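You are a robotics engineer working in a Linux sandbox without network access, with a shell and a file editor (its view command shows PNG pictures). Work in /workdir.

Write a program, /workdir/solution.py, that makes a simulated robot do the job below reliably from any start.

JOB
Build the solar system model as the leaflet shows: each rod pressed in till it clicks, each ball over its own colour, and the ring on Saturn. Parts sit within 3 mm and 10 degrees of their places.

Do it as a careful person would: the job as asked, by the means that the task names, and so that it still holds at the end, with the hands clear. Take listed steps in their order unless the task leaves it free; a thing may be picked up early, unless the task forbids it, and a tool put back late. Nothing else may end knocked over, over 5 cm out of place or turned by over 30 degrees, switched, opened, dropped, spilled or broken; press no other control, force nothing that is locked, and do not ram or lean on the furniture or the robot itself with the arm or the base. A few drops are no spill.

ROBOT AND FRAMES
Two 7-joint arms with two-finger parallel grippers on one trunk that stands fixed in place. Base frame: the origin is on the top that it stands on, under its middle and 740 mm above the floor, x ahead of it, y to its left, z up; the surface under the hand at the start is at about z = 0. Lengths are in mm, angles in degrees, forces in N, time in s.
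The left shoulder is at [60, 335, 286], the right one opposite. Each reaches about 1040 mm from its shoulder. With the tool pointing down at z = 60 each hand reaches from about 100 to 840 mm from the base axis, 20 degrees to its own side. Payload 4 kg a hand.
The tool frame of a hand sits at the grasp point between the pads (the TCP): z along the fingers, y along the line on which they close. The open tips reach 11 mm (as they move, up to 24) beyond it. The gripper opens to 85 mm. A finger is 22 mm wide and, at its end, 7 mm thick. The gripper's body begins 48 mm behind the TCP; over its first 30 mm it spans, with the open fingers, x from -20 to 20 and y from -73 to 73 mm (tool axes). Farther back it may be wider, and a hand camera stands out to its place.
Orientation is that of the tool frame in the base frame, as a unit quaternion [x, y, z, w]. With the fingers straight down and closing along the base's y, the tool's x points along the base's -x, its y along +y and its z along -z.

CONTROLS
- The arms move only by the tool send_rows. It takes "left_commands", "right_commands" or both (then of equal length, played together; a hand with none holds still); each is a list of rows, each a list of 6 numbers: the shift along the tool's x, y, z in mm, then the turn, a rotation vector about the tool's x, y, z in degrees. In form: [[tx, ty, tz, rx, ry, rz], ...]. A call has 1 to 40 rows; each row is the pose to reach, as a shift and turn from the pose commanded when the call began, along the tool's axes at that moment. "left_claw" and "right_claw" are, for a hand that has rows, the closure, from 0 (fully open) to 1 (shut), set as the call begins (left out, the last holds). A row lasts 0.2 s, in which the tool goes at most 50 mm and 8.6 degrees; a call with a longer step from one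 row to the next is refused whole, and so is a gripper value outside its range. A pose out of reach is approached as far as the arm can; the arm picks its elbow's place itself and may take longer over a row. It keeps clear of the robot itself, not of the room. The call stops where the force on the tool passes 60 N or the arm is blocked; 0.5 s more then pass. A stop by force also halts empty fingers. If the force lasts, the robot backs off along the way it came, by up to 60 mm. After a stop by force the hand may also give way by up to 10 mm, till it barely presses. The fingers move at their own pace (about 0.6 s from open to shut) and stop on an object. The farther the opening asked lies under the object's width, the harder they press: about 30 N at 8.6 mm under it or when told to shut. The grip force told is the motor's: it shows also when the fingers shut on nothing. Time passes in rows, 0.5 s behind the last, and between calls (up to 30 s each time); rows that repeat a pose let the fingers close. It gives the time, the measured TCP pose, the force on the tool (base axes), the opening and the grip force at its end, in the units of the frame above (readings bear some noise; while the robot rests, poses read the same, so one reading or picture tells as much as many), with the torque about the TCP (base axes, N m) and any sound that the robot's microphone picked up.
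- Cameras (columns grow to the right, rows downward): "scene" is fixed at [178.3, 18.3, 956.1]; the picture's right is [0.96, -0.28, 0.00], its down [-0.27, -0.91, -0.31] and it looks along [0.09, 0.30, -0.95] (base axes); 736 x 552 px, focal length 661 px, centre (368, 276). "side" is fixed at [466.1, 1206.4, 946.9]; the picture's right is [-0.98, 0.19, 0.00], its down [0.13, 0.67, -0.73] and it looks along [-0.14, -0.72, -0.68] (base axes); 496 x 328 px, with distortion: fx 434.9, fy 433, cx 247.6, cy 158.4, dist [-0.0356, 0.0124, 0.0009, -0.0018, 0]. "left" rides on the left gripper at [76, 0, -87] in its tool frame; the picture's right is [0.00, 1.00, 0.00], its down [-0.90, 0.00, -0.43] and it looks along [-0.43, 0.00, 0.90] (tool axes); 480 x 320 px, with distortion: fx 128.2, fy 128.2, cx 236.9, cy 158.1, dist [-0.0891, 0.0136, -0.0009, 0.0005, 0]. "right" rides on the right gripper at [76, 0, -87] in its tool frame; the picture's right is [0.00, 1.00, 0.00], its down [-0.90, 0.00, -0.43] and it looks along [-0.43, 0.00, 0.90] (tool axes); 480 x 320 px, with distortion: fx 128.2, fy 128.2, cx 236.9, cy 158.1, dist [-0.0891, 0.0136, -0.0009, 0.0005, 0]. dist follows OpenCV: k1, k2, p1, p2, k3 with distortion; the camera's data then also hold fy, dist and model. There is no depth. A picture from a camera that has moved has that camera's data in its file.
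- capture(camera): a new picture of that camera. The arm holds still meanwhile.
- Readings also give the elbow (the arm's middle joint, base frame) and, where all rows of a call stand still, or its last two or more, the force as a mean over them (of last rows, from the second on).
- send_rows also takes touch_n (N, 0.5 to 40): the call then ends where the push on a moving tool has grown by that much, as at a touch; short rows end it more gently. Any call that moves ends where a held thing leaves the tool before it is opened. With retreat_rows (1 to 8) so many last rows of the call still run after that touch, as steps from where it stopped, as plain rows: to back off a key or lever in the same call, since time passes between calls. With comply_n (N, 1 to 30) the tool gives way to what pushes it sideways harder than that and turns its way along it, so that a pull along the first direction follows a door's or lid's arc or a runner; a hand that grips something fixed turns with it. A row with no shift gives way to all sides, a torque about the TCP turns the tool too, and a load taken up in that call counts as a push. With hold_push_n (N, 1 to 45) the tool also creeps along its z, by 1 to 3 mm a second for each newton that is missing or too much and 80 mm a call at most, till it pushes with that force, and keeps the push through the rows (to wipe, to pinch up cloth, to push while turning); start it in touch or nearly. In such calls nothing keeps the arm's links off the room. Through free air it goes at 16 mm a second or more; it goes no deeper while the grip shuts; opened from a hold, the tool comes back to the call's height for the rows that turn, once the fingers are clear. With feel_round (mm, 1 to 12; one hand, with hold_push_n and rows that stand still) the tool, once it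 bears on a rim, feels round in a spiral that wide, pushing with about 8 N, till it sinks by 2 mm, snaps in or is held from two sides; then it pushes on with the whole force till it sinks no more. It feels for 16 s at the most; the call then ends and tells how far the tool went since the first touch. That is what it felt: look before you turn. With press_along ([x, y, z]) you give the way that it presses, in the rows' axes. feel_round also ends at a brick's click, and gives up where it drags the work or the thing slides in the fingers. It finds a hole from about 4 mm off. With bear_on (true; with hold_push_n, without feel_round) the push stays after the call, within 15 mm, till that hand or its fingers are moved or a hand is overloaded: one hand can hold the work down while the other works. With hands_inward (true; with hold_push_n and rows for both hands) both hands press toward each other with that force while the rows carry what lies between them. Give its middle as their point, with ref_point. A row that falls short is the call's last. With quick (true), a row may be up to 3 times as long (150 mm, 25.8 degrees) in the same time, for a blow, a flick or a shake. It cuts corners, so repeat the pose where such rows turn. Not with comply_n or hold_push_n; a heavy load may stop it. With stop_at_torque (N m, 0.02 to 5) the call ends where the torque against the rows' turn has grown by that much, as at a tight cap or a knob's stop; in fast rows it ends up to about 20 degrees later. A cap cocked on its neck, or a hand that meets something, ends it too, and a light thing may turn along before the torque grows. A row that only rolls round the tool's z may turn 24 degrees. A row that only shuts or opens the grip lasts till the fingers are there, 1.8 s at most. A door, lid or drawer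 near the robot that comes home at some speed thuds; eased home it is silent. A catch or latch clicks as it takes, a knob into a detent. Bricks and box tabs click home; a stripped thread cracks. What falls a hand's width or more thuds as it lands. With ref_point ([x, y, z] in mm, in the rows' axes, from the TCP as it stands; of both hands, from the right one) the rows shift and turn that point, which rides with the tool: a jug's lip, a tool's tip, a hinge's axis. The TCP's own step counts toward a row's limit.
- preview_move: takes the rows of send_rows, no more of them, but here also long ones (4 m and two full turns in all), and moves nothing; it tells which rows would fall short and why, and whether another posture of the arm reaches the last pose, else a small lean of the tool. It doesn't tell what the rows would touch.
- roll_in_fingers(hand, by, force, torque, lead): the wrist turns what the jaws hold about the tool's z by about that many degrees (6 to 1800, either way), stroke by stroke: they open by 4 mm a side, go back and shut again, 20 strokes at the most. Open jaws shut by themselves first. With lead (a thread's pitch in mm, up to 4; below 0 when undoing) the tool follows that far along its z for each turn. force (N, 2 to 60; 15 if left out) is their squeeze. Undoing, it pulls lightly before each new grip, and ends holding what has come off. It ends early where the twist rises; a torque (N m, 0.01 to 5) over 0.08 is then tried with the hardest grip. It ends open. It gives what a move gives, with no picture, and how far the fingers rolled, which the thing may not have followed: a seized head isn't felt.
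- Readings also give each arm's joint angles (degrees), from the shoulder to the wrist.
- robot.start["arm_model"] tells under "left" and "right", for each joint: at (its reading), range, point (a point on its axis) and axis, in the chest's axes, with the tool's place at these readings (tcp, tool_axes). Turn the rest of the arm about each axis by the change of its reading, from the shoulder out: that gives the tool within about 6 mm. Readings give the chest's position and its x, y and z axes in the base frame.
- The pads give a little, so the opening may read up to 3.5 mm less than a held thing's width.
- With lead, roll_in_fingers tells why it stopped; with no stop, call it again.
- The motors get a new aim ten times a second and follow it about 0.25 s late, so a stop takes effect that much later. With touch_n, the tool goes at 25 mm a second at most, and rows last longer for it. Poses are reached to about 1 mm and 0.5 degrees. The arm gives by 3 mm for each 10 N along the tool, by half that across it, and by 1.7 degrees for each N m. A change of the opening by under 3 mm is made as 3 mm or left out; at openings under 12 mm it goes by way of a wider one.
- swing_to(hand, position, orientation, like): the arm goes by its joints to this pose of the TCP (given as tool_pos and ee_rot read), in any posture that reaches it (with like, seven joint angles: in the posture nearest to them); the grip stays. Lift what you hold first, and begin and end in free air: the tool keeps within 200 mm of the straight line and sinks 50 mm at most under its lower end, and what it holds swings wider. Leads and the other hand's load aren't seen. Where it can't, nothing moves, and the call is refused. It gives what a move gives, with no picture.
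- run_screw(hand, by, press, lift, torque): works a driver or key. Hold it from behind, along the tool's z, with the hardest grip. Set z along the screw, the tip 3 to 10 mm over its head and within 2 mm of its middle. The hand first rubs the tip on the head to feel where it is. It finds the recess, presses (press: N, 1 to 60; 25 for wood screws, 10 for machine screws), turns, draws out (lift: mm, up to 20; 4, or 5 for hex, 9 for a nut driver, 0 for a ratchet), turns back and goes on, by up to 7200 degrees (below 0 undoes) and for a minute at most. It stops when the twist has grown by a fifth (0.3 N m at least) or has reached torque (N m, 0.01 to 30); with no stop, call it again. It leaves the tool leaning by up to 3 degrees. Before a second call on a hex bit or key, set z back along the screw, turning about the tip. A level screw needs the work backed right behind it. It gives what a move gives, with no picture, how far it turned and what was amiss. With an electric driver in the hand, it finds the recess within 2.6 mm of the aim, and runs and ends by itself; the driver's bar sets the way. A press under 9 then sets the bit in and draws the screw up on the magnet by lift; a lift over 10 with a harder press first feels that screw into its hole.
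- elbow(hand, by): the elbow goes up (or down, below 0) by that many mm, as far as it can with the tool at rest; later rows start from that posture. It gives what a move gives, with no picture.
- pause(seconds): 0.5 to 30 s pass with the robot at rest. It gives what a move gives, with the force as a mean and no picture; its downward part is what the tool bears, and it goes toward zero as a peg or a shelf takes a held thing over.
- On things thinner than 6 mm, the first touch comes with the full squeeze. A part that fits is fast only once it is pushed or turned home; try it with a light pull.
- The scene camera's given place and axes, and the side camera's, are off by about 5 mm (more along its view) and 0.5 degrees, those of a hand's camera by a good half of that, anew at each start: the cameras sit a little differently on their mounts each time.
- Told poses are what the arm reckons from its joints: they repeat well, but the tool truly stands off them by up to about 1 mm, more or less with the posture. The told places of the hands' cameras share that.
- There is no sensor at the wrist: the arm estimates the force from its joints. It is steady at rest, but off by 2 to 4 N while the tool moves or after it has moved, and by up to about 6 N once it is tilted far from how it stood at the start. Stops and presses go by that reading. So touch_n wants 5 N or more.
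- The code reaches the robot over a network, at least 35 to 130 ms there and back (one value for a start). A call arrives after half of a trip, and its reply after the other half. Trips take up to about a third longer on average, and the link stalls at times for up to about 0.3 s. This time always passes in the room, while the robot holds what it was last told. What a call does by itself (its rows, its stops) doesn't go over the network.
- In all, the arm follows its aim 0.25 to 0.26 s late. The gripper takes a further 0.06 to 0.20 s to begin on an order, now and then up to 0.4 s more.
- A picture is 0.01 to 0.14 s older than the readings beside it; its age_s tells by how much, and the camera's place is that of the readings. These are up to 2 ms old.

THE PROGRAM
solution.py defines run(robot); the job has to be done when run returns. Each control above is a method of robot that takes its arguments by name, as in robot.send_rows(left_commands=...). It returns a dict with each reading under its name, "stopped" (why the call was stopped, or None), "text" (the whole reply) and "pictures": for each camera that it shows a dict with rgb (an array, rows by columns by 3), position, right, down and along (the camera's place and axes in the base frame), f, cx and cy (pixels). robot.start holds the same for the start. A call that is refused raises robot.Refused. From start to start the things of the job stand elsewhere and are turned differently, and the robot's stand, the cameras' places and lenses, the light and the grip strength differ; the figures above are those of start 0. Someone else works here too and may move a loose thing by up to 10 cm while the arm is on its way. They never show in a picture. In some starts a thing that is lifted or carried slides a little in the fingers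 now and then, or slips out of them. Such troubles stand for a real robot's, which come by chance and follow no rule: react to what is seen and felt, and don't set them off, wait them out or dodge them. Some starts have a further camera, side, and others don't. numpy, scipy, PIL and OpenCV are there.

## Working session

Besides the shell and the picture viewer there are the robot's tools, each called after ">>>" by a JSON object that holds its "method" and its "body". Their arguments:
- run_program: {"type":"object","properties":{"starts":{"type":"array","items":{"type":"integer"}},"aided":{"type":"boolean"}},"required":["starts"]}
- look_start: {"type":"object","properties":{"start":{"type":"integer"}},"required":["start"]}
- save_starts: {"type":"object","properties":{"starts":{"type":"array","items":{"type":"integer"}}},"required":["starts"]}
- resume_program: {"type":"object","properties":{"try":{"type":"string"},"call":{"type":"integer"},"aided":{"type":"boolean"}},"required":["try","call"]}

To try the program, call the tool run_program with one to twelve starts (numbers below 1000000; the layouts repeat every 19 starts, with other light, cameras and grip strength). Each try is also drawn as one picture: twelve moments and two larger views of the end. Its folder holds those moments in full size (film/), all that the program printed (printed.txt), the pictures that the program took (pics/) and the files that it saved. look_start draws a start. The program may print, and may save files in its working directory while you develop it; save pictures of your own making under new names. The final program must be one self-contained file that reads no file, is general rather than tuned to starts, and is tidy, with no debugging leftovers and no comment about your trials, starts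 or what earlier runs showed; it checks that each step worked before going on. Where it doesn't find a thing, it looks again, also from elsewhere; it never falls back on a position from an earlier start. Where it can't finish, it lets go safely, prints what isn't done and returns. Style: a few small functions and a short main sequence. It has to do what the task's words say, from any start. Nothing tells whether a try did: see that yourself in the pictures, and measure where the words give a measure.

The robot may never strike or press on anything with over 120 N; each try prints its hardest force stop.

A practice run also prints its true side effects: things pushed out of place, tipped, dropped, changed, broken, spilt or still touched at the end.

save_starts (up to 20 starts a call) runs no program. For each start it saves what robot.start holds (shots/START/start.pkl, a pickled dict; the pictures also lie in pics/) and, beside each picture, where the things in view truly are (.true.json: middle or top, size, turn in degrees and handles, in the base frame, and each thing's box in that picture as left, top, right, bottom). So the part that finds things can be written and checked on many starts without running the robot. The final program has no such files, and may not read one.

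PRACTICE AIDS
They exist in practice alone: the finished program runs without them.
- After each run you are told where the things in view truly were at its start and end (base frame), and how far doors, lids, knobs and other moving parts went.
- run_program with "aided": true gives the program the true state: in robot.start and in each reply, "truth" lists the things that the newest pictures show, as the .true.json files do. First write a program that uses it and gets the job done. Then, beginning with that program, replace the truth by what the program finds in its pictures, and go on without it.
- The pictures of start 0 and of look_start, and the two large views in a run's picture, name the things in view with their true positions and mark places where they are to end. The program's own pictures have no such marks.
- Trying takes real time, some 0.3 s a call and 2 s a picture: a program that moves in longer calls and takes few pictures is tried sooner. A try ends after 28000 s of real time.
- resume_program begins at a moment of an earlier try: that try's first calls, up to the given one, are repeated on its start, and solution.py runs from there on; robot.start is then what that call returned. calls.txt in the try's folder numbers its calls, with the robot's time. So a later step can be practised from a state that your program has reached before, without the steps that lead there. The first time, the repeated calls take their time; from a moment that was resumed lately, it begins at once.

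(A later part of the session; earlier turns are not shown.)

```bash
cd /workdir; sed -n 421,810p dev/p4_job.py
```

```text
    """Comes down to a pose at the part, feeling for anything in the way."""
    hand.travel(pose + 45 * RISE, bench.crowd(part.pos))
    hand.push(pose[:3] + 4 * UP - hand.pose[:3], step=4, touch_n=8)
    if hand.stopped:
        tips = [(0, side * (hand.opening / 2 + 4), tip(hand.opening) + 4) for side in (-1, 1)]
        bench.felt = np.r_[bench.felt[-2:], np.insert(hand.pos + tips @ hand.axes.T, 3, 3, 1)]
        part.pos = None if part.strayed else part.pos
        raise Setback("the fingers met something on the way down")
    hand.move(pose, step=2)


def pushed(part, shift):
    """The part as it would lie after a push; a rod that is pushed nearly lengthwise is guided into line."""
    moved, along = copy.copy(part), unit(shift) @ part.axis
    moved.pos = part.pos + shift
    if part.lying and abs(along) > 0.8:
        moved.axis = unit(part.axis + along * shift / 25)
    return moved


def poses_behind(bench, part, way):
    """Poses from which shut fingertips, going this way, meet the part: a rod at its end, unless it is to roll."""
    along = way @ part.axis
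    contact = part.pos - np.sign(along) * part.foot * part.axis * (part.lying and abs(along) > 0.8)
    run_up = (13 + part.width / 2) * way
    behind = contact - run_up
    behind[2] = bench.floor(np.array([behind, part.pos])).max() + 2.5
    points = behind + np.outer((0, -4, 4, -7, 7, -10.5, 10.5) if part.lying else [0], np.cross(UP, way))
    points[:, 2] = np.minimum(points[:, 2], part.pos[2] - 1.5)
    poses = np.concatenate([poses_at(p, tip(0) * UP, range(-45, 46, 15), bearing(way) + YAWS[::12]) for p in points])
    poses[:, 2] += 11 * np.abs(np.sin(np.radians(poses[:, 4])))
    return poses[clearance(poses[:, :3] + run_up, tool_axes(poses), 0, np.r_[contact, 0][None]) < part.width / 8]


def nudges(bench, part, hand, way):
    """The pushes that move the part this way: cost, hand, pose behind the part, and shift."""
    spheres, poses = bench.crowd(part.pos, part), poses_behind(bench, part, way)
    cost = hand.rate(poses, 0, np.r_[spheres, part.spheres()], 8) if len(poses) else np.zeros(0)
    extra = np.abs(poses[:, 4]) / 20 + np.arange(len(poses)) / 60 + 2 * max(way[:2] @ TABLE_EDGES[0, :2], 0)
    for length in range(15, 130, 15):
        poses, extra, cost = poses[cost < 8], extra[cost < 8], cost[cost < 8]
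        body = pushed(part, length * way).spheres()
        room = (np.linalg.norm(body[:, None, :3] - spheres[:, :3], axis=-1) - spheres[:, 3]).min() - body[0, 3]
        if not len(poses) or room < -2 - length / 6 or not on_table(part.pos + length * way[None], 20):
            return
        cost = np.maximum(cost, hand.rate(poses + np.r_[(length + NUDGE_SLACK) * way, 0, 0], 0, spheres, 8))
        best = np.where(cost < 8, cost + extra, np.inf)
        if np.isfinite(best.min()):
            yield best.min() + length / 80 - min(room, 25) / 8, hand, poses[best.argmin()], length * way


def nudge(bench, part):
    """Pushes a part that lies where no hand can grip it to where one can, or at least to where there is more room."""
    def frees(option):
        moved = pushed(stuck, option[3])
        moved.pos = np.minimum(moved.pos, bench.resting(moved, moved.pos[None])[0])
        return bench.floor(moved.pos[None]) < moved.pos[2] and plan_turn(bench, moved, hands)

    stuck, hands = copy.copy(part), list(bench.hands.values())
    ways = heading(bearing(part.axis) + np.add.outer((0, 180), ROD_NUDGES).ravel() if part.lying else YAWS[::4])
    ways = [way for way in ways if outside(part.pos + 60 * way, part.nudged)]
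    options = sorted((o for hand in hands for way in ways for o in nudges(bench, part, hand, way)), key=lambda o: o[0])
    part.pos = None
    if not options or stuck.pos[2] > bench.floor(stuck.pos[None]) + part.width / 2 + 12:
        raise Setback("no hand can get at it")
    boldest = min(options, key=lambda option: option[0] - np.linalg.norm(option[3]) / 25)
    _, hand, pose, shift = next(filter(frees, options[:30]), boldest)
    part.pos, part.nudged = stuck.pos, [*part.nudged[-4:], (*(stuck.pos + 60 * unit(shift))[:2], 7)]
    bench.use(hand).grip(0)
    reach_down(bench, hand, part, pose)
    part.pos, bench.felt = None, bench.felt[:0]
    hand.push(shift + NUDGE_SLACK * unit(shift), step=4, touch_n=10)
    hand.push(-4 * unit(shift), step=4)
    hand.rise(45)


def take(bench, hand, part, grasp, final_tilt):
    """Grips the part, notes how it sits in the hand, and lifts it."""
    reach_down(bench, hand, part, grasp)
    hand.grip(0)
    if not 0.75 * part.width < hand.opening < part.width + 2:
        part.miss(part.pos)
        raise Setback("the fingers did not close on it")
    if isinstance(part, Rod):
        if part.nest is None and part.upright and abs(part.pos[2] - part.foot - RACK_FLOOR) < 3:
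            bench.note_nest(part)
        if part.lost and part.axis @ hand.axes[:, 2] > 0:
            part.axis = -part.axis
    hand.load = Load(part, hand, final_tilt)
    for each in bench.hands.values():
        each.clicked = False
    part.pos, part.axis, part.strayed, part.missed_at, bench.felt = None, UP, True, [], bench.felt[:0]
    hand.push(12 * UP, step=4, touch_n=22)
    if hand.stopped:
        hand.grip(open_for(part))
        raise Setback("it does not come loose")
    hand.rise(18)


def plan_seat(bench, hand):
    """The pose that would set the held part in its place; None if the hand cannot."""
    load, part = hand.load, hand.load.part
    others = bench.obstacles(*(other for other in bench.parts if other.planet == part.planet))
    seat, cost = best_pose(hand, poses_at(bench.goal(part), load.middle, [load.tilt]), open_for(part), others)
    can_stand = abs(load.axis[1]) < 0.1 and LOWEST_TILT - SPARE_TILT - 2 < load.tilt < HIGHEST_TILT + SPARE_TILT + 2
    return seat if cost < 8 and can_stand else None


def carry(bench, hand, part):
    """Brings the held part over its place, as the hand's camera sees that; gives the pose that would seat it."""
    checked = False
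    for _ in range(5):
        goal, seat = bench.goal(part), plan_seat(bench, hand)
        if seat is None:
            raise Setback("its place is out of reach")
        bench.use(hand).convey(seat + (part.entry + 40) * RISE, bench.crowd(np.zeros(3)))
        view = hand.look()
        slid = 0 if isinstance(part, Rod) else slide(view, hand)
        view.hide([(*hand.pos + hand.axes @ hand.load.middle, part.width / 2)])
        disc = disc_in(view, bench.disc)
        if disc is not None:
            bench.set_disc(disc)
        elif not checked:
            checked = True
            find_disc(bench)
            continue
        shift = bench.goal(part) - goal
        if np.linalg.norm(shift) < 5:
            return seat + np.r_[shift - slid, 0, 0]
    raise Setback("the disc does not stay put")


def slide(view, hand):
    """How far to the side the held part is seen from where it is thought to be."""
    part = copy.copy(hand.load.part)
    part.pos = expected = hand.pos + hand.axes @ hand.load.middle
    return (fit_part([view], part, [2, 2, 1]) > 0.4) * (part.pos - expected) * [1, 1, 0]


def next_try(part, misses):
    """Where the hole most likely is, given the places (x, y, height) at which the part was stopped."""
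    holes = grid(around(np.zeros(2), 8), 0, 0.2).reshape(-1, 3)[:, :2]
    away = np.linalg.norm(holes[:, None] - misses[:, :2], axis=-1)
    tops = misses[:, 2] + np.maximum(part.funnel - away, 0)
    top = np.median(tops, 1)
    cost = 1.5 * np.log1p(((tops - top[:, None]) / 0.35) ** 2).sum(1) + np.log1p(((top - part.entry) / 0.6) ** 2)
    cost += 2 * np.log1p((holes ** 2).sum(1) / 1.5 ** 2) + 3 * np.exp(-(away / part.capture) ** 4).sum(1)
    return holes[cost.argmin()]


def lower_in(hand, part, seat):
    """Lowers the part till it touches; where that is too early, tries again a little to one side."""
    misses, above = np.zeros((0, 3)), part.entry + 4
    hand.push(seat[:3] + above * UP - hand.pose[:3], step=4, touch_n=6)
    if hand.stopped:
        above = hand.pos[2] - seat[2] + 5
    for _ in range(14):
        aim = seat[:3] + np.r_[next_try(part, misses) if len(misses) else (0, 0), above]
        if len(misses) or hand.stopped:
            hand.push((aim[2] - hand.pose[2]) * UP, step=4)
            hand.move(aim, step=8)
        hand.push(-(above + 4) * UP, touch_n=5.5)
        if hand.stopped and 3 < hand.pos[2] - seat[2] < part.entry - 3.5:
            hand.push((seat[2] - 1 - hand.pose[2]) * UP, touch_n=9)
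        if hand.pos[2] - seat[2] < min([part.entry - part.catch, *misses[-1:, 2] - 2]):
            return True
        misses = np.r_[misses, [hand.pos - seat[:3]]]
        above = max(misses[:, 2].max(), part.entry) + 3
    hand.load.distrust(max(np.median(misses[:, 2]) - part.entry, 0))
    hand.push(40 * UP, step=8)
    return False


def press_home(bench, hand, rod):
    """Presses on the rod's top with shut fingers, harder step by step, till it clicks; tells whether it has."""
    top, spheres = bench.goal(rod) + rod.foot * UP, bench.obstacles(rod)
    poses = poses_at(top, [0, 0, tip(0)], (0, -5, -10, -15, -20, -25))
    cost = hand.rate(poses, 0, spheres, lifts=[-15, 0, 20]) + np.abs(poses[:, 4]) / 15
    cost += np.linalg.norm(tool_axes(poses) - hand.axes, axis=(1, 2)) / 5
    pose = poses[cost.argmin()]
    hand.rise(max(pose[2] + 14 - hand.pose[2], 0), 15)
    hand.grip(0)
    hand.travel(pose + 10 * RISE, spheres)
    idle, fingers = hand.force[2], hand.axes[:, 2]
    down = unit(-UP - fingers[2] * fingers)
    hand.push(-10 * UP, step=2)
    for _ in range(12):
        if hand.clicked or hand.stopped or hand.force[2] - idle > 50 or hand.pos[2] < pose[2] - 8:
            break
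        hand.push(2.5 * down, step=1.3)
    clicked = any(each.clicked for each in bench.hands.values())
    at_bottom = hand.force[2] - idle > 50 and abs(hand.pos[2] - pose[2]) < 2
    hand.push(pose[:3] + 12 * UP - hand.pose[:3], step=6)
    if not (clicked or at_bottom):
        rod.pos = None
        raise Setback("it did not go home")
    return clicked


def confirm(bench, hand, part, drop):
    """Backs off and looks whether the part, let go at drop above its place, sits there."""
    hand.rise(45, 15)
    if fit_part([hand.look()], part, [0.7, 0.7, np.clip(drop, 0.7, 3)]) < 0.3 or not bench.in_place(part):
        part.pos = bench.goal(part)
        raise Setback("it does not seem to sit right")


def bare(bench, points, margin):
    """Which of the points lie on the bare table, with that much room round them."""
    circles = bench.crowd(np.zeros(3))[:, [0, 1, 3]]
    return on_table(points, 70) & (bench.floor(points) == 0) & outside(points, circles + [0, 0, margin])


def resting_places(bench, part, height):
    """Places for the part's middle, with their costs: emptied rack holes, where it stays put, and the bare table."""
    spots = grid(around(bench.disc, 300), 0, 40).reshape(-1, 3)
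    spots = spots[bare(bench, spots, max(part.width / 2 + 15, 30))]
    nests = bench.nests()[:0] if part.lying or part is bench.ring else bench.nests()
    nests = nests[outside(nests, bench.known()[:, [0, 1, 3]] + [0, 0, part.width / 2 + 8])]
    sunk = part.entry if isinstance(part, Rod) else 0
    return [*((3, spot + height * UP) for spot in spots), *((0, nest + (height - sunk) * UP) for nest in nests)]


def regrasp_cost(hand, part, spot, ways, spheres):
    """For each direction of the part's axis, how hard it is to take it at the spot so that it can be turned up."""
    costs = []
    for tilt, turn in (LOWEST_TILT, 0), (HIGHEST_TILT, 180):
        poses = poses_at(spot, hold_for(part, part.width / 2, tilt)[0], [tilt], bearing(ways.T) + turn)
        poses[:, :3] += part.handle * ways
        costs.append(hand.rate(poses, open_for(part), spheres, 10, [0, 45]))
    return np.min(costs, 0).clip(0, 6)


def plan_rest(bench, hand):
    """The pose for setting the held part down: at the tilt meant for that, at a smaller one, or back where it was."""
    load, part = hand.load, hand.load.part
    for tilt in np.multiply(load.resting_tilt, (1, 0.6, 0)):
        axes, options = tool_axes(np.array([0, 0, 0, 0, tilt])), []
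        part.axis, fingers = axes @ load.axis, (corners(hand_boxes(part.width)[:1]) - load.middle) @ axes[2]
        for extra, spot in resting_places(bench, part, max(1 - fingers.min(), -np.min(part.underside(), 0)[2])):
            poses, spheres = poses_at(spot, load.middle, [tilt], YAWS[::2]), bench.crowd(spot)
            cost, ways = hand.rate(poses, open_for(part), spheres, lifts=[0, 40]), tool_axes(poses) @ load.axis
            if part.lying:
                along = spot + np.multiply.outer(np.linspace(-part.foot, part.foot, 4), ways)
                cost[~bare(bench, along.reshape(-1, 3), 15).reshape(4, -1).all(0)] = np.inf
            later = 0 if part.upright or cost.min() > 6 else regrasp_cost(hand, part, spot, ways, spheres)
            options += zip((cost + later + extra)[cost < 6], poses[cost < 6])
        if options:
            return cheapest(options)[1]
    return load.taken_at


def put_down(bench, hand):
    """Sets the held part down gently, for a new grip."""
    load, part, pose = hand.load, hand.load.part, plan_rest(bench, hand)
    bench.use(hand).convey(pose + 40 * RISE, bench.crowd(np.zeros(3)))
    if isinstance(part, Rod) and bench.floor((pose[:3] + hand.frame @ load.middle)[None]) > 0:
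        if not lower_in(hand, part, pose):
            hand.give_up(pose, "no rack hole was felt")
    else:
        hand.push(-29 * UP, step=4, touch_n=6)
        if not hand.stopped:
            hand.push(-20 * UP, step=1, touch_n=5)
    part.pos, part.axis = hand.pos + hand.axes @ load.middle, hand.axes @ load.axis
    part.axis = UP if part.upright else part.axis
    hand.grip(open_for(part))
    bench.robot.pause(seconds=2.5)  # lets it come to rest between the fingers
    hand.rise(45)


def make_room(bench, part):
    """Sets a mounted ball aside if that lets a hand get at the part; tells whether there was such a ball."""
    hands = list(bench.hands.values())
    for ball in bench.balls:
        if ball.done and not (bench.ring.done and ball.planet == bench.ring.planet):
            ball.pos = None
            helps, ball.pos = plan_turn(bench, part, hands), bench.goal(ball)
            plan = helps and plan_direct(bench, ball, hands)
            if plan:
                ball.done = False
                bench.use(plan[0]).grip(open_for(ball))
                take(bench, plan[0], ball, *plan[1:])
                put_down(bench, plan[0])
                return True
    return False


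def let_go(bench):
    """Leaves both hands empty and clear of everything."""
    for hand in bench.hands.values():
        if hand.pos[2] < 200:
            if not hand.load:
                hand.grip(hand.opening + 8)
            hand.rise(45)
        if hand.load:
            put_down(bench, hand)
    bench.park(*bench.hands.values())


def fetch(bench, part):
    """Takes the part unless it is in its place, and gives the hand. A fallen one is turned up, if need be in goes."""
    for _ in range(5):
        if part.pos is None:
            find_disc(bench)
            search(bench, part)
        if part.strayed and (isinstance(part, Rod) or not bench.in_place(part)):
            examine(bench, part)
        plan = plan_grasp(bench, part, list(bench.hands.values()))
        if plan is not None:
            hand, grasp, _ = plan
            bench.use(hand).grip(open_for(part))
            if not part.lying:
                measure(bench, hand, part, grasp)
                plan = plan_grasp(bench, part, [hand])
            if bench.in_place(part):
                return hand
        if plan is not None:
            take(bench, hand, part, *plan[1:])
            if plan_seat(bench, hand) is not None:
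                return hand
            put_down(bench, hand)
        elif not make_room(bench, part):
            nudge(bench, part)
    raise Setback("it could not be taken upright")


def place(bench, hand, part):
    """Sets the held part in its place and lets go."""
    seat = carry(bench, hand, part)
    if not lower_in(hand, part, seat):
        part.lost |= isinstance(part, Ball)
        raise Setback("it does not go in")
    hand.grip(open_for(part))
    part.pos = bench.goal(part)
    if not isinstance(part, Rod):
        confirm(bench, hand, part, hand.pos[2] - seat[2])


def install(bench, part):
    """One step of the leaflet."""
    hand = fetch(bench, part)
    if hand.load:
        place(bench, hand, part)
    if isinstance(part, Rod) and not press_home(bench, hand, part) and part.lost:
        part.axis, part.lost = -UP, False
        raise Setback("it did not click, so it is tried the other way up")
    part.done = True


def review(bench):
    """Marks the balls and the ring as not done where the fixed camera does not see them in their places."""
    find_disc(bench)
    view = next(bench.overviews())
    for part in (*bench.balls, bench.ring):
        if part.done and likeness(view, part, grid(around(part.pos, 6), part.pos[2], 1).reshape(-1, 3)).max() < 0.3:
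            part.done = False


def insist(bench, name, step, *arguments, attempts=6):
    """Does a step, and begins it anew after a setback; tells whether it worked in the end."""
    for attempt in range(attempts):
        try:
            if attempt:
                let_go(bench)
            step(bench, *arguments)
            return True
        except (Setback, bench.robot.Refused) as setback:
            print(f"{name}: {setback}")
    return False


def build(bench):
    """Installs the parts in the leaflet's order, each once those under it are there.

    One that cannot be installed has another turn after the others of its kind, which may have been in the way."""
    for part in (*bench.rods, *bench.rods, *bench.balls, *bench.balls, bench.ring):
        under = [other for other in bench.parts[:bench.parts.index(part)] if other.planet == part.planet]
        if not part.done and all(other.done for other in under) and not insist(bench, part.name, install, part):
            insist(bench, part.name, let_go)


def run(robot):
    bench = Bench(robot)
    if insist(bench, "getting ready", get_ready):
        for _ in range(2):
            build(bench)
            insist(bench, "looking it over", review, attempts=2)
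    insist(bench, "clearing the hands", let_go)
    missing = [part.name for part in bench.parts if not part.done]
    print("Not done: " + ", ".join(missing) if missing else "The model is built.")
```

```bash
cd /workdir; cat dev/p2_see.py; cat dev/lib.py; cat dev/log.py; cat dev/res.sh; cat dev/tr.sh
```

```text
# ---------------------------------------------------------------- seeing

WORK_AREA = np.array([[-150.0, -150.0], [750.0, 750.0]])
OPPONENT = np.array([[0.33, 0.34, 0.33], [1.0, -1.0, 0.0], [0.6, 0.6, -1.2]])


class View:
    """A picture with its camera. blind holds boxes (eight corners each) that hide what lies behind them."""
    def __init__(self, picture, mount=np.zeros(6), blind=()):
        self.eye = np.array(picture["position"], float)
        self.axes = np.array([picture[k] for k in ("right", "down", "along")], float)
        self.focal = np.array([picture["f"], picture.get("fy", picture["f"])])
        self.centre = np.array([picture["cx"], picture["cy"]])
        self.lens = np.array(picture.get("dist", np.zeros(5)), float)
        moved = self.remounted(mount)
        self.eye, self.axes = moved.eye, moved.axes
        rgb = np.asarray(picture["rgb"], np.float32)[..., :3]
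        self.bright = np.percentile(rgb.mean(-1), 85)
        self.image = cv2.resize(rgb, None, fx=2, fy=2, interpolation=cv2.INTER_CUBIC).clip(0, 255)
        for corners in blind:
            cv2.fillConvexPoly(self.image, cv2.convexHull(np.int32(2 * self.project(corners) + 1)), [np.nan] * 3)

    def hide(self, spheres):
        """Blanks out what these spheres (x, y, z, radius) cover."""
        for *centre, radius in spheres:
            u, v, w = np.int32(2 * self.project(centre + radius * np.r_[[0 * UP], self.axes[:2]]) + 1)
            cv2.circle(self.image, u.tolist(), int(min(np.linalg.norm([v - u, w - u], axis=1))), [np.nan] * 3, -1)

    def remounted(self, mount):
        """The same picture from a camera that is shifted and turned by mount, in its own axes."""
        view = copy.copy(self)
        view.eye = self.eye + mount[:3] @ self.axes
        view.axes = Rotation.from_rotvec(mount[3:], degrees=True).as_matrix() @ self.axes
        return view

    def project(self, points):
        seen = (points - self.eye) @ self.axes.T
        depth = np.maximum(seen[..., 2], 0.3 * np.linalg.norm(seen, axis=-1))
        x, y = seen[..., 0] / depth, seen[..., 1] / depth
        k1, k2, p1, p2, k3 = self.lens
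        r2 = x * x + y * y
        gain = 1 + r2 * (k1 + r2 * (k2 + r2 * k3)) + 2 * (p1 * y + p2 * x)
        return np.stack([x * gain + p2 * r2, y * gain + p1 * r2], -1) * self.focal + self.centre

    def colours(self, pixels):
        """Colours at these pixels; NaN where hidden or outside the picture."""
        count = pixels.size // 2
        where = np.resize(np.float32(2 * pixels + 0.5), (count // 1024 + 1, 1024, 2))
        seen = cv2.remap(self.image, where, None, cv2.INTER_LINEAR, borderValue=[np.nan] * 3)
        return seen.reshape(-1, 3)[:count].reshape(*pixels.shape[:-1], 3)

    def traced(self, points, normals):
        pixels = self.project(points)
        return pixels, unit(self.project(points + 0.1 * normals) - pixels)

    def contrast(self, a, b):
        """How much two colours differ, relative to their brightness."""
        return np.linalg.norm((a - b) @ OPPONENT.T, axis=-1) / (0.5 * (a + b).mean(-1) + 0.3 * self.bright)

    def edges(self, points, normals, reach):
        """The strongest edge within reach pixels across each outline point: pixel, direction and weight."""
        pixels, across = self.traced(points, normals)
        steps = np.arange(-reach - 0.75, reach + 0.76, 0.25)
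        profile = self.colours(pixels[:, None] + steps[:, None] * across[:, None])
        slope = np.linalg.norm((profile[:, 4:] - profile[:, :-4]) @ OPPONENT.T, axis=-1)
        visible = np.isfinite(slope).all(1)
        slope, steps, row = np.nan_to_num(slope), steps[2:-2], np.arange(len(pixels))
        peaks = (slope[:, 1:-1] >= slope[:, 2:]) & (slope[:, 1:-1] >= slope[:, :-2])
        best = 1 + (peaks * slope[:, 1:-1] / (1 + (steps[1:-1] / reach) ** 2)).argmax(1)
        before, peak, after = (slope[row, best + k] for k in (-1, 0, 1))
        shift = steps[best] + 0.125 * np.clip((after - before) / (2 * peak - before - after + 1e-6), -1, 1)
        weight = np.clip((peak / self.bright - 0.01) / 0.04, 0, 1) * peaks.any(1)
        return pixels + shift[:, None] * across, across, np.where(visible, weight, np.nan)


def fit(model, start, spread, reaches=(3, 2, 1.5)):
    """Fits model(values) -> [(view, points, normals)] to the edges in the views.

    Gives the values and, for each outline point, how well an edge supports it (NaN where hidden)."""
    start, spread = np.array(start, float), np.r_[spread, 0.3]
    values = np.r_[start, 0]
    for reach in reaches:
        found = [view.edges(points, normals, reach) for view, points, normals in model(values[:-1])]
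        pixels, across, weight = (np.concatenate(each) for each in zip(*found))

        def gaps(v):
            traced = np.concatenate([view.project(points) for view, points, _ in model(v[:-1])])
            return ((traced - pixels) * across).sum(1) + v[-1]

        def misfit(v):
            g = gaps(v)
            soft = np.sign(g) * np.sqrt(np.log1p((g / 0.4) ** 2))
            return np.r_[soft * np.nan_to_num(weight), (v - np.r_[start, 0]) / spread]

        values = least_squares(misfit, values, x_scale=spread, xtol=1e-4).x
    return values[:-1], weight * (np.abs(gaps(values)) < 0.7)


def share(values):
    """The mean along the last axis, in which hidden samples count only where they are most."""
    return np.nansum(values, -1) / np.maximum(np.isfinite(values).sum(-1), 0.5 * values.shape[-1])


def likeness(view, part, centres):
    """For each centre, from 0 to 1, how much the view looks as if the part were there."""
    if centres.size > 15000:  # in halves, to spare memory
        return np.concatenate([likeness(view, part, half) for half in np.array_split(centres, 2)])
    logs = np.log(view.colours(view.project(part.body(centres, view.eye))) + 15)
    tone = np.stack([logs[..., 0] - logs[..., 1], logs[..., 1] - logs[..., 2],
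                     logs.mean(-1) - np.log(view.bright + 15)], -1)
    slack = np.r_[0.1 + 0.25 * np.abs(part.tone[:2]), 0.45]
    score = share(np.exp(-0.5 * (((tone - part.tone) / slack) ** 2).sum(-1)))
    if part.lying:  # a rod is even along its length, which lettering is not
        score *= np.exp(-share(np.abs(np.diff(tone[..., 2])) ** 2) / 0.2 ** 2)
    worth = score > 0.15
    pixels, across = view.traced(*part.outline(centres[worth], view.eye))
    step = view.contrast(view.colours(pixels - 1.3 * across), view.colours(pixels + 1.3 * across))
    score[~worth] = 0
    score[worth] = np.sqrt(score[worth]) * share(np.tanh(step / 0.14) ** 2)
    return score


def grid(area, z, step):
    x, y = np.meshgrid(*(np.arange(low, high + step / 2, step) for low, high in np.transpose(area)))
    return np.stack([x, y, np.full_like(x, z)], -1)


def around(point, reach):
    return np.array([point[:2] - reach, point[:2] + reach])


def best_pattern(maps, offsets, cells, yaws):
    """The pose (x, y, z, yaw) at which score maps over the grid cells, each read at its offset, add up most."""
    step, best = cells[0, 1, 0] - cells[0, 0, 0], (-np.inf, None)
    maps = [maximum_filter(m, 2).astype(np.float32) for m in maps]
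    for yaw in yaws:
        shifts = placed(offsets, [0, 0, 0, yaw])[:, :2] / step
        total = sum(cv2.warpAffine(m, np.c_[np.eye(2), -0.5 - s], m.shape[::-1]) for m, s in zip(maps, shifts))
        if total.max() > best[0]:
            best = total.max(), np.r_[cells.reshape(-1, 3)[total.argmax()], yaw]
    return best[1], best[0] / len(maps)


def spot_disc(view, area=WORK_AREA, yaws=np.arange(0, 360, 2)):
    """Rough pose of the disc, from its pattern of bright rings on a dark ground."""
    cells = grid(area, DISC_TOP, 2)
    level = np.nan_to_num(np.log(view.colours(view.project(cells)).max(-1) + 15), nan=4.0).astype(np.float32)
    radius = 2 * np.hypot(*np.mgrid[-9:10, -9:10])
    hole, ring, ground = (cv2.filter2D(level, -1, np.float32(band / band.sum())) for band in
                          (radius < 3, (radius > 6.5) & (radius < 11), (radius > 13.5) & (radius < 18)))
    ringness = np.clip(np.minimum(ring - hole, ring - ground), 0, 0.4)
    return best_pattern([ringness] * len(SOCKETS), list(SOCKETS.values()), cells, yaws)[0]


def fit_disc(view, rough, trusted=False):
    """The disc's exact pose as this view sees it, or None if its sockets and its rim are not there."""
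    start, out = np.r_[rough[:2], DISC_TOP, rough[3], 0, 0], heading(np.arange(0, 360, 3))
    skyline = out[((placed(DISC_RADIUS * out, start) - view.eye) * placed(out, [0, 0, 0, start[3]])).sum(1) > 10]

    def model(pose):
        rim = placed(DISC_RADIUS * skyline, pose)
        sockets = joined(zip(*circle(placed(list(SOCKETS.values()), pose), SOCKET_RADIUS, view.eye, 32)))
        return [(view, *sockets), (view, rim, unit(np.cross(rim - view.eye, np.cross(UP, rim - pose[:3]))))]

    spread = [3, 3, 0.5, 1, 0.1, 0.1] if trusted else [10, 10, 10, 3, 0.6, 0.6]
    pose, support = fit(model, start, spread, (3, 2, 2, 1.5))
    sockets, rim = np.split(support, [32 * len(SOCKETS)])
    found, rimmed = (share(sockets.reshape(-1, 32)) > 0.55).sum(), np.nansum(rim) / max(np.isfinite(rim).sum(), 20)
    return pose if (found >= 4 and rimmed > 0.6) or (trusted and found and rimmed > 0.72) else None


def calibrate(views, discs):
    """The camera's mount and the disc's pose on which several views agree; and how far one still disagrees."""
    sockets = list(SOCKETS.values())
    seen = [view.project(placed(sockets, disc)) for view, disc in zip(views, discs)]

    def misfit(v):
        true, play = placed(sockets, [v[6], v[7], DISC_TOP, v[8]]), v[9:].reshape(-1, 3)
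        gaps = [view.remounted(v[:6]).project(true + p) - pixels for view, pixels, p in zip(views, seen, play)]
        return np.r_[np.ravel(gaps) / 0.1, v[:3] / 3, v[3:6] / 0.2, v[9:] / 0.5]

    best = least_squares(misfit, np.r_[np.zeros(6), discs[-1][[0, 1, 3]], np.zeros(3 * len(views))]).x
    return best[:6], np.insert(best[6:9], 2, DISC_TOP), np.abs(best[9:]).max()


def outside(cells, taken):
    """Which cells lie outside all the circles (x, y, radius) that are taken."""
    taken = np.reshape(taken, (-1, 3))
    return (np.linalg.norm(cells[..., None, :2] - taken[:, :2], axis=-1) > taken[:, 2]).all(-1)


def spot_holder(view, parts, places, floor, taken):
    """The pose of the rack or the tray, from most of its parts standing at their places; None if none shows."""
    cells = grid(WORK_AREA, floor, 2.5)
    free = outside(cells, taken)
    maps = [likeness(view, part, cells + part.foot * UP) * free for part in parts]
    pose, score = best_pattern(maps, places, cells, np.arange(0, 360, 1.5))
    return pose if score > 0.33 else None


def spot_leaflet(view):
    """The middle of the leaflet's foot, x along it: the line beyond which the beige table turns into white paper."""
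    def best(poses, reach):
        foot = poses[:, None, :3] + np.linspace(-reach, reach, 43)[:, None] * heading(poses[:, 3:])
        behind = heading(poses[:, 3:] - 90)
        logs = np.log([view.colours(view.project(foot + step * behind)) + 15 for step in (-9, -3, 3, 7)])
        blue = logs[..., 2] - logs[..., 0]
        return poses[np.nansum(np.tanh((blue[2:].min(0) - blue[:2].max(0)) / 0.08) - 0.3, 1).argmax()]

    lines = itertools.product(range(110, 260, 2), range(28, 63))
    line = best(np.array([(*490 * heading(45) + away * heading(-45), yaw) for away, yaw in lines]), 150)
    return best(line + np.outer(np.arange(-120, 121, 4), np.r_[heading(line[3]), 0]), LEAFLET_REACH)


def novelty(view, earlier, points):
    """For each point, from 0 to 1, how much it has changed since the earlier picture of the same camera."""
    now, then = (each.colours(view.project(points)) for each in (view, earlier))
    return np.where(np.isnan(now[..., 0]), 0.5, np.nan_to_num(np.tanh(view.contrast(now, then) / 0.08) ** 2, nan=1))


def fit_part(views, part, spread):
    """Moves the part's place, and a lying rod's axis, onto the edges; gives the share of its outline they support."""
    axis, sway = part.axis, 0.1 if part.lying else 1e-4

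    def model(v):
        part.pos, part.axis = v[:3], unit(axis + v[3] * np.cross(UP, axis) + v[4] * UP)
        return [(view, *part.outline(part.pos, view.eye, 64)) for view in views]

    values, support = fit(model, np.r_[part.pos, 0, 0], np.r_[spread, sway, sway])
    model(values)
    return share(support)


def spot_hole(views, ball):
    """The direction from the ball's middle in which its hole shows as a dark spot, and how dark that is."""
    height = np.linspace(-0.85, 0.999, 2500)[:, None]
    ways = np.sqrt(1 - height ** 2) * heading(137.508 * np.arange(len(height))) + height * UP
    across, turn = unit(np.cross(ways, UP))[:, None], heading(np.arange(0, 360, 45))
    out = turn[:, :1] * across + turn[:, 1:2] * np.cross(ways[:, None], across)
    mouth, lip = (ball.pos + ball.foot * ways[:, None] + radius * out for radius in (2.3, BALL_FLAT + 1))
    total, weights = 0, 0.15
    for view in views:
        inner, outer = (np.log(view.colours(view.project(points)).max(-1) + 10) for points in (mouth, lip))
        dark = np.sort(outer, 1)[:, 1:4].mean(1) - inner.mean(1)
        weight = np.clip(ways @ unit(view.eye - ball.pos) - 0.3, 0, 1) * np.isfinite(dark)
        total, weights = total + weight * np.nan_to_num(dark), weights + weight
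    return ways[(total / weights).argmax()], (total / weights).max()
import sys,pickle,json,glob,time,os
exec(''.join(open(f'/workdir/dev/{f}.py').read() for f in ('p1_kit','p2_see','p3_move','p4_job')))
np.set_printoptions(precision=1,suppress=True,linewidth=200)
def log(run): return pickle.load(open(glob.glob(f'/workdir/runs/{run:03d}_*/log.pkl')[0],'rb'))
def mk(l,blind=True):
    return View(l['pic'],l['mount'],l['pos']+corners(hand_boxes(l['opening'])[:5])@l['R'].T if blind else ())
def truth(l,name): return [t for t in l['truth'] or [] if t['name']==name]
def crop(l,centre,half=30,scale=7,pts=(),text=''):
    v=mk(l,False); c=np.int32(v.project(np.array(centre,float))); im=np.array(l['pic']['rgb'])[...,:3]
    im=cv2.copyMakeBorder(im,300,300,300,300,cv2.BORDER_CONSTANT); x,y=np.clip(c,-200,600)+300
    im=cv2.resize(im[y-half:y+half,x-half:x+half],None,fx=scale,fy=scale,interpolation=cv2.INTER_CUBIC)
    for P,col in zip(pts,[(255,0,0),(0,255,0),(0,128,255)]):
        for u in (v.project(P)-c+half+.5)*scale: cv2.circle(im,tuple(np.int32(u).tolist()),1,col,-1)
    cv2.putText(im,text or str(l['call']),(3,14),0,.5,(255,0,255),1)
    return im
def sheet(ims,cols,path='/workdir/tmp/m1.png'):
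    ims=list(ims); ims+=[np.zeros_like(ims[0])]*(-len(ims)%cols)
    cv2.imwrite(path,np.vstack([np.hstack(ims[i:i+cols]) for i in range(0,len(ims),cols)])[...,::-1])
def L(r):
    ls = pickle.load(open(f'/workdir/runs/{r}/log.pkl','rb'))
    for l in ls:
        if 'jpg' in l['pic']: l['pic']['rgb'] = cv2.imdecode(l['pic'].pop('jpg'), cv2.IMREAD_UNCHANGED)
    return ls
class R0: start=pickle.load(open('/workdir/shots/0/start.pkl','rb'))
def bench_at(l):
    b=Bench(R0); b.disc,b.rack,b.tray,b.stand=l['disc'],l['rack'],l['tray'],l['stand']
    b.leaflet=l.get('leaflet')
    for p in b.parts: p.pos,p.axis,p.done=l['parts'][p.name]
    return b,next((p for p in b.parts if p.name==l['part']),None)
def mk(l,blind=True):
    return View(l['pic'],l['mount'],l['pos']+corners(hand_boxes(l['opening'])[:5])@l['R'].T if blind and l['hand']!='scene' else ())
def pic(run, name):
    p = json.load(open(f'/workdir/runs/{run}/pics/{name}.json')); p['rgb'] = cv2.imread(f'/workdir/runs/{run}/pics/{name}.png')[..., ::-1]
    return p
def names(run): return sorted((f.split('/')[-1][:-4] for f in glob.glob(f'/workdir/runs/{run}/pics/*.png')), key=lambda n: int(n.split('_')[0]))
def hview(b, run, n, opening=8):
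    p = pic(run, n); side = n.split('_')[1]
    if side == 'scene': return View(p, b.scene_mount)
    cam = np.array([p['right'], p['down'], p['along']]); T = np.array([[0, 1, 0], [-.9, 0, -.43], [-.43, 0, .9]]); T = T / np.linalg.norm(T, axis=1)[:, None]
    R = cam.T @ T; pos = np.array(p['position']) - R @ CAMERA
    v = View(p, b.hands[side].mount, pos + corners(hand_boxes(opening)[:5]) @ R.T); v.tool = pos, R
    return v
def rebuilt(run):
    f = f'/workdir/tmp/{run}.pkl'; ns = names(run)[4:]; b = Bench(R0); sc = [n for n in ns if 'scene' in n]
    if not os.path.exists(f):
        b.set_disc(disc_in(hview(b, run, sc[0])))
        for side in b.hands:
            vs = [hview(b, run, n, 85) for n in ns[2:12] if side in n]; ds = [fit_disc(v, spot_disc(v, around(b.disc, 130))) for v in vs]
            b.hands[side].mount, d, _ = calibrate(*zip(*[(v, d) for v, d in zip(vs, ds) if d is not None])); b.set_disc(d)
        view = hview(b, run, sc[2]); seen = disc_in(view); on_top = view.eye + (seen[:3] - view.eye) * (DISC_TOP - view.eye[2]) / (seen[2] - view.eye[2])
        b.scene_mount[:3] += view.axes @ (b.disc[:3] - on_top); view = hview(b, run, sc[3]); b.leaflet = spot_leaflet(view); find_parts(b, view)
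        pickle.dump((b.disc, b.rack, b.tray, b.stand, b.leaflet, b.scene_mount, [h.mount for h in b.hands.values()], [p.pos for p in b.parts]), open(f, 'wb'))
    b.disc, b.rack, b.tray, b.stand, b.leaflet, b.scene_mount, ms, ps = pickle.load(open(f, 'rb'))
    for h, m in zip(b.hands.values(), ms): h.mount = m
    for p, x in zip(b.parts, ps): p.pos = x
    b.first_view = hview(b, run, sc[3]); b.first_view.hide(b.known())
    return b
def installed(b, parts):
    for p in parts:
        if isinstance(p, Rod): p.nest = np.r_[p.pos[:2], RACK_TOP]
        p.pos, p.done, p.strayed = b.goal(p), True, True
def after(run, n, k): ns = names(run); return ns[ns.index(n) + 1:][:k]


# ======================= development logging (not part of the final program)
import pickle, time, traceback, functools
np.set_printoptions(precision=1, suppress=True, linewidth=200)
DEV = dict(t=0, truth=None, n=0, views=[], bench=None, part=None, calls=0, score=0, stage=None)
_out = open('trace.txt', 'w')
def say(*a): print(f"[{DEV['calls']} {DEV['t']:.0f}]", *a, flush=True, file=_out)
_print = print
def print(*a, **k):
    _print(*a, **k)
    if 'file' not in k: say('PRINT', *a)
def true_of(part, near=None):
    T = DEV['truth'] or []
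    key = 'planet ring' if part.name == 'ring' else {'white': 'short rod', 'grey': 'medium rod', 'black': 'long rod'}[part.name.split()[0]] if isinstance(part, Rod) else part.name
    c = [t for t in T if t['name'] == key]
    near = part.pos if near is None else near
    if not c or near is None: return None
    t = min(c, key=lambda t: np.linalg.norm(np.array(t['centre']) - near))
    return (np.array(t['centre']) - near, t['tilt']) if np.linalg.norm(np.array(t['centre']) - near) < 40 or not isinstance(part, Rod) else None
def record(cam, h=None):
    b = DEV['bench']
    DEV['views'].append(dict(call=DEV['calls'], hand=cam, pos=h and h.pos, R=h and h.axes, opening=h and h.opening, mount=(h.mount if h else b.scene_mount).copy(), pic=DEV['pic'], truth=DEV['truth'],
        part=DEV['part'] and DEV['part'].name, stage=DEV.get('stage'), disc=b.disc, rack=b.rack, tray=b.tray, stand=b.stand, hold=h and h.load and (h.load.middle, h.load.tilt), parts={p.name: (p.pos, p.axis, p.done) for p in b.parts}, mounts={k: x.mount.copy() for k, x in b.hands.items()}, scene_mount=b.scene_mount.copy(), nests=[r.nest for r in b.rods], leaflet=b.leaflet))
class Spy:
    def __init__(s, robot): s.r = robot; s.start = robot.start; s.Refused = robot.Refused
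    def __getattr__(s, name):
        def call(**kw):
            if DEV['calls'] >= DEV.get('cap', 1500): raise RuntimeError('call cap')
            r = getattr(s.r, name)(**kw); DEV['calls'] += 1
            DEV['t'] = r.get('t', DEV['t'])
            if name == 'elbow': say('   ELBOW', kw, r[kw['hand'] + '_joint angles'])
            if name == 'capture':
                DEV['truth'] = r.get('truth'); DEV['pic'] = {k: v for k, v in r['pictures'][kw['camera']].items() if k != 'rgb'}; DEV['pic']['jpg'] = cv2.imencode('.jpg', np.array(r['pictures'][kw['camera']]['rgb']), [cv2.IMWRITE_JPEG_QUALITY, 98, cv2.IMWRITE_JPEG_SAMPLING_FACTOR, cv2.IMWRITE_JPEG_SAMPLING_FACTOR_444])[1]
                if kw['camera'] == 'scene': record('scene')
            extra = [l for l in r['text'].split('\n') if l and not l.startswith(('left_', 'right_', 'chest', 't:', 'left joints', 'right joints', 'truth', 'stops so far')) and 'force on the tool changed' not in l]
            if extra and name != 'capture': say('   !', ' | '.join(e[:160] for e in extra))
            return r
        return call
def wrap(owner, name, after, before=None):
    f = owner[name] if isinstance(owner, dict) else getattr(owner, name)
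    def g(*a, **k):
        if before: before(*a, **k)
        r = f(*a, **k); after(r, *a, **k); return r
    owner.__setitem__(name, g) if isinstance(owner, dict) else setattr(owner, name, g)
G = globals()
nop = lambda *a, **k: None
wrap(Hand, 'look', lambda v, h: record(h.side, h))
wrap(Bench, '__init__', lambda r, b, *a: DEV.update(bench=b))
def stage(name): return lambda *a, **k: DEV.update(stage=name)
wrap(G, 'calibrate', lambda r, *a: say('calib', np.round(r[0], 2).tolist(), r[1], f'{r[2]:.2f}', len(a[0])))
wrap(G, 'spot', lambda r, b, v, p, *a, **k: (DEV.update(score=r), DEV['stage'] == 'search' and say(f'   search {r:.2f}', p.pos, p.axis.round(2).tolist(), true_of(p))))
wrap(G, 'fit_part', lambda r, v, p, *a: say(f'   fit {len(v)}v score {DEV["score"]:.2f} sup {r:.2f}', p.pos, '' if p.upright else p.axis.round(2).tolist(), 'moved', p.pos - DEV['rough'], 'true', true_of(p)), lambda v, p, *a: DEV.update(rough=p.pos.copy()))
wrap(G, 'fit_disc', lambda r, v, rough, *a, **k: DEV.get('stage') in ('carry', 'install') and say('   disc', None if r is None else (r[:4] - rough[:4]).round(1)))
wrap(G, 'get_ready', lambda r, b: say('ready', b.scene_mount[:3], b.leaflet, {p.name[:3]: true_of(p) and true_of(p)[0][:2].round().tolist() for p in b.parts[8:]}))
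wrap(G, 'install', nop, lambda b, p: (DEV.update(part=p, stage='install'), say('==', p.name)))
wrap(G, 'spot_hole', lambda r, v, p: say(f'   hole {len(v)}v dark {r[1]:.2f} tilt {np.degrees(np.arccos(-r[0][2])):.0f}', (-r[0]).round(2).tolist(), 'believed', p.axis.round(2).tolist(), 'true', true_of(p)))
wrap(G, 'plan_turn', lambda r, *a: say('   turn', *(['None'] if r is None else (r[0].side, r[1], r[2].round()))))
wrap(G, 'reach_down', nop, lambda b, h, p, pose: DEV['stage'] == 'nudge' and say('   from', h.side, pose, np.round(p.nudged[-1])))
wrap(G, 'make_room', lambda r, *a: say('   ROOM', r))
wrap(G, 'nudge', lambda r, *a: say('   nudged'), lambda b, p: (say('   NUDGE', p.pos, p.axis), DEV.update(stage='nudge')))
wrap(G, 'put_down', lambda r, b, h: say('   put', h.pose, DEV['part'].pos, DEV['part'].axis.round(2).tolist()))
for _n in ('examine', 'measure', 'search', 'confirm', 'let_go', 'put_down'): wrap(G, _n, nop, stage(_n))
wrap(G, 'take', lambda r, b, h, *a: say('   took', h.side, h.pose, 'open', h.opening, 'hold', h.load.middle, f'{h.load.tilt:.1f}'), stage('take'))
wrap(G, 'carry', lambda r, *a: say('   seat', r), stage('carry'))
def _push(r, h, shift, *a, **k):
    if DEV.get('stage') == 'lower' and 'touch_n' in k and (h.stopped or k.get('step') != 4):
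        d = h.pos - DEV['seat'][:3]; DEV['hops'].append(f"({d[0]:.1f},{d[1]:.1f}){d[2]:.1f}{'' if h.stopped else 'n'}")
    if DEV.get('stage') == 'press': DEV['hops'].append(f"{h.pos[2] - DEV['seat'][2]:.1f}/{h.force[2]:.0f}")
wrap(Hand, 'push', _push)
wrap(G, 'lower_in', nop, lambda h, p, s, *a: DEV.update(stage='lower', hops=[], seat=s))
_li = lower_in
def lower_in(*a):
    try: return _li(*a)
    finally: say('   hops', *DEV['hops']); DEV['stage'] = 'after'
_ph = press_home
def press_home(b, h, rod):
    DEV.update(stage='press', hops=[], seat=b.goal(rod) + (rod.foot + tip(0)) * UP)
    try: return _ph(b, h, rod)
    finally: say('   press', h.pose[3:], *DEV['hops']); DEV['stage'] = 'after'
wrap(G, 'review', lambda r, b: say('review', [p.name for p in b.parts if not p.done]), lambda b: DEV.update(stage='review'))
wrap(G, 'likeness', lambda r, v, p, c: DEV['stage'] == 'review' and say('   like', p.name, f'{r.max():.2f}'))
wrap(Hand, 'route', lambda r, h, g, s, ra: len(r) > 2 and say("   via" + " REFUSED" * ra, h.side, *r))
wrap(Hand, 'travel', nop, lambda h, g, *a, **k: h.load and say('   LOADED SWING', h.side, h.pose, g))
_run = run
def run(robot):
    t0 = time.time()
    try: _run(Spy(robot))
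    except RuntimeError as e: print(e)
    except Exception: print(traceback.format_exc()[-900:])
    finally:
        pickle.dump(DEV['views'], open('log.pkl', 'wb')); print('end', f'{time.time() - t0:.0f} s real, cpu {time.process_time():.0f}')
#!/bin/sh
# res.sh RUN CALL "part name" x y
cd /workdir; python3 dev/resume.py $1 $2 >/dev/null
cat > dev/x_t7.py <<F

def _run(robot):
    b = restore(robot)
    p = next(p for p in b.parts if p.name == "$3"); p.pos, p.last_known = None, np.array([$4, $5, 50.])
    DEV['cap'] = 600
    insist(b, p.name, install, p)
    insist(b, "clearing", let_go)
    print('done', p.done)
F
sh dev/mk.sh dev/log.py dev/x_res.py dev/x_t7.py
#!/bin/sh
grep -v "disc \[\|via \|like \|ELBOW\|turn None\|ROOM F\|nudged" /workdir/runs/$1/trace.txt | awk -F'[][ ]' -v a=$2 -v b=$3 '$2>=a && $2<=b' | sed 's/array//; s/  */ /g; s/true None//' | cut -c1-${4:-150}
```

```bash
cd /workdir; cp dev/clean_043.py solution.py; for r in runs/043_*; do echo $r $(tail -1 $r/calls.txt 2>/dev/null | cut -c1-60) "| prints $(wc -l < $r/printed.txt 2>/dev/null)"; done; sort runs/043_start312/printed.txt | uniq -c | sort -rn | head -20 | cut -c1-170; cat runs/043_start304/printed.txt | cut -c1-170; cat runs/043_start311/printed.txt | cut -c1-250
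```

```text
runs/043_start301 617 1133.8 s capture | prints 1
runs/043_start302 668 1270.0 s capture | prints 1
runs/043_start303 606 1190.7 s capture | prints 1
runs/043_start304 677 1298.0 s capture | prints 2
runs/043_start305 597 1157.0 s capture | prints 1
runs/043_start307 630 1153.2 s capture | prints 1
runs/043_start308 746 1443.3 s capture | prints 2
runs/043_start309 616 1158.1 s capture | prints 1
runs/043_start310 603 1206.8 s capture | prints 1
runs/043_start311 668 1329.5 s capture | prints 6
runs/043_start312 7513 14419.0 s capture | prints 50
     17 white rod of neptune: it could not be taken upright
     14 white rod of mars: it did not go home
      6 white rod of mars: it could not be taken upright
      4 white rod of neptune: it did not go home
      3 white rod of mars: it did not click, so it is tried the other way up
      1 white rod of neptune: the fingers did not close on it
      1 white rod of neptune: no hand can get at it
      1 white rod of neptune: it is not where it was thought to be
      1 white rod of mars: the fingers did not close on it
      1 getting ready: the disc moved while it was measured
      1 Not done: white rod of neptune, white rod of mars, neptune ball, mars ball
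saturn ball: it slipped out of the fingers
The model is built.
neptune ball: it found no way there; nothing moved
neptune ball: the right hand did not get there (stopped in row 9 (right hand): the arm was blocked (upper arm on something outside); the commanded pose is now the measured one)
neptune ball: the right hand cannot back off
neptune ball: the right hand cannot back off
neptune ball: the right hand cannot back off
The model is built.
```

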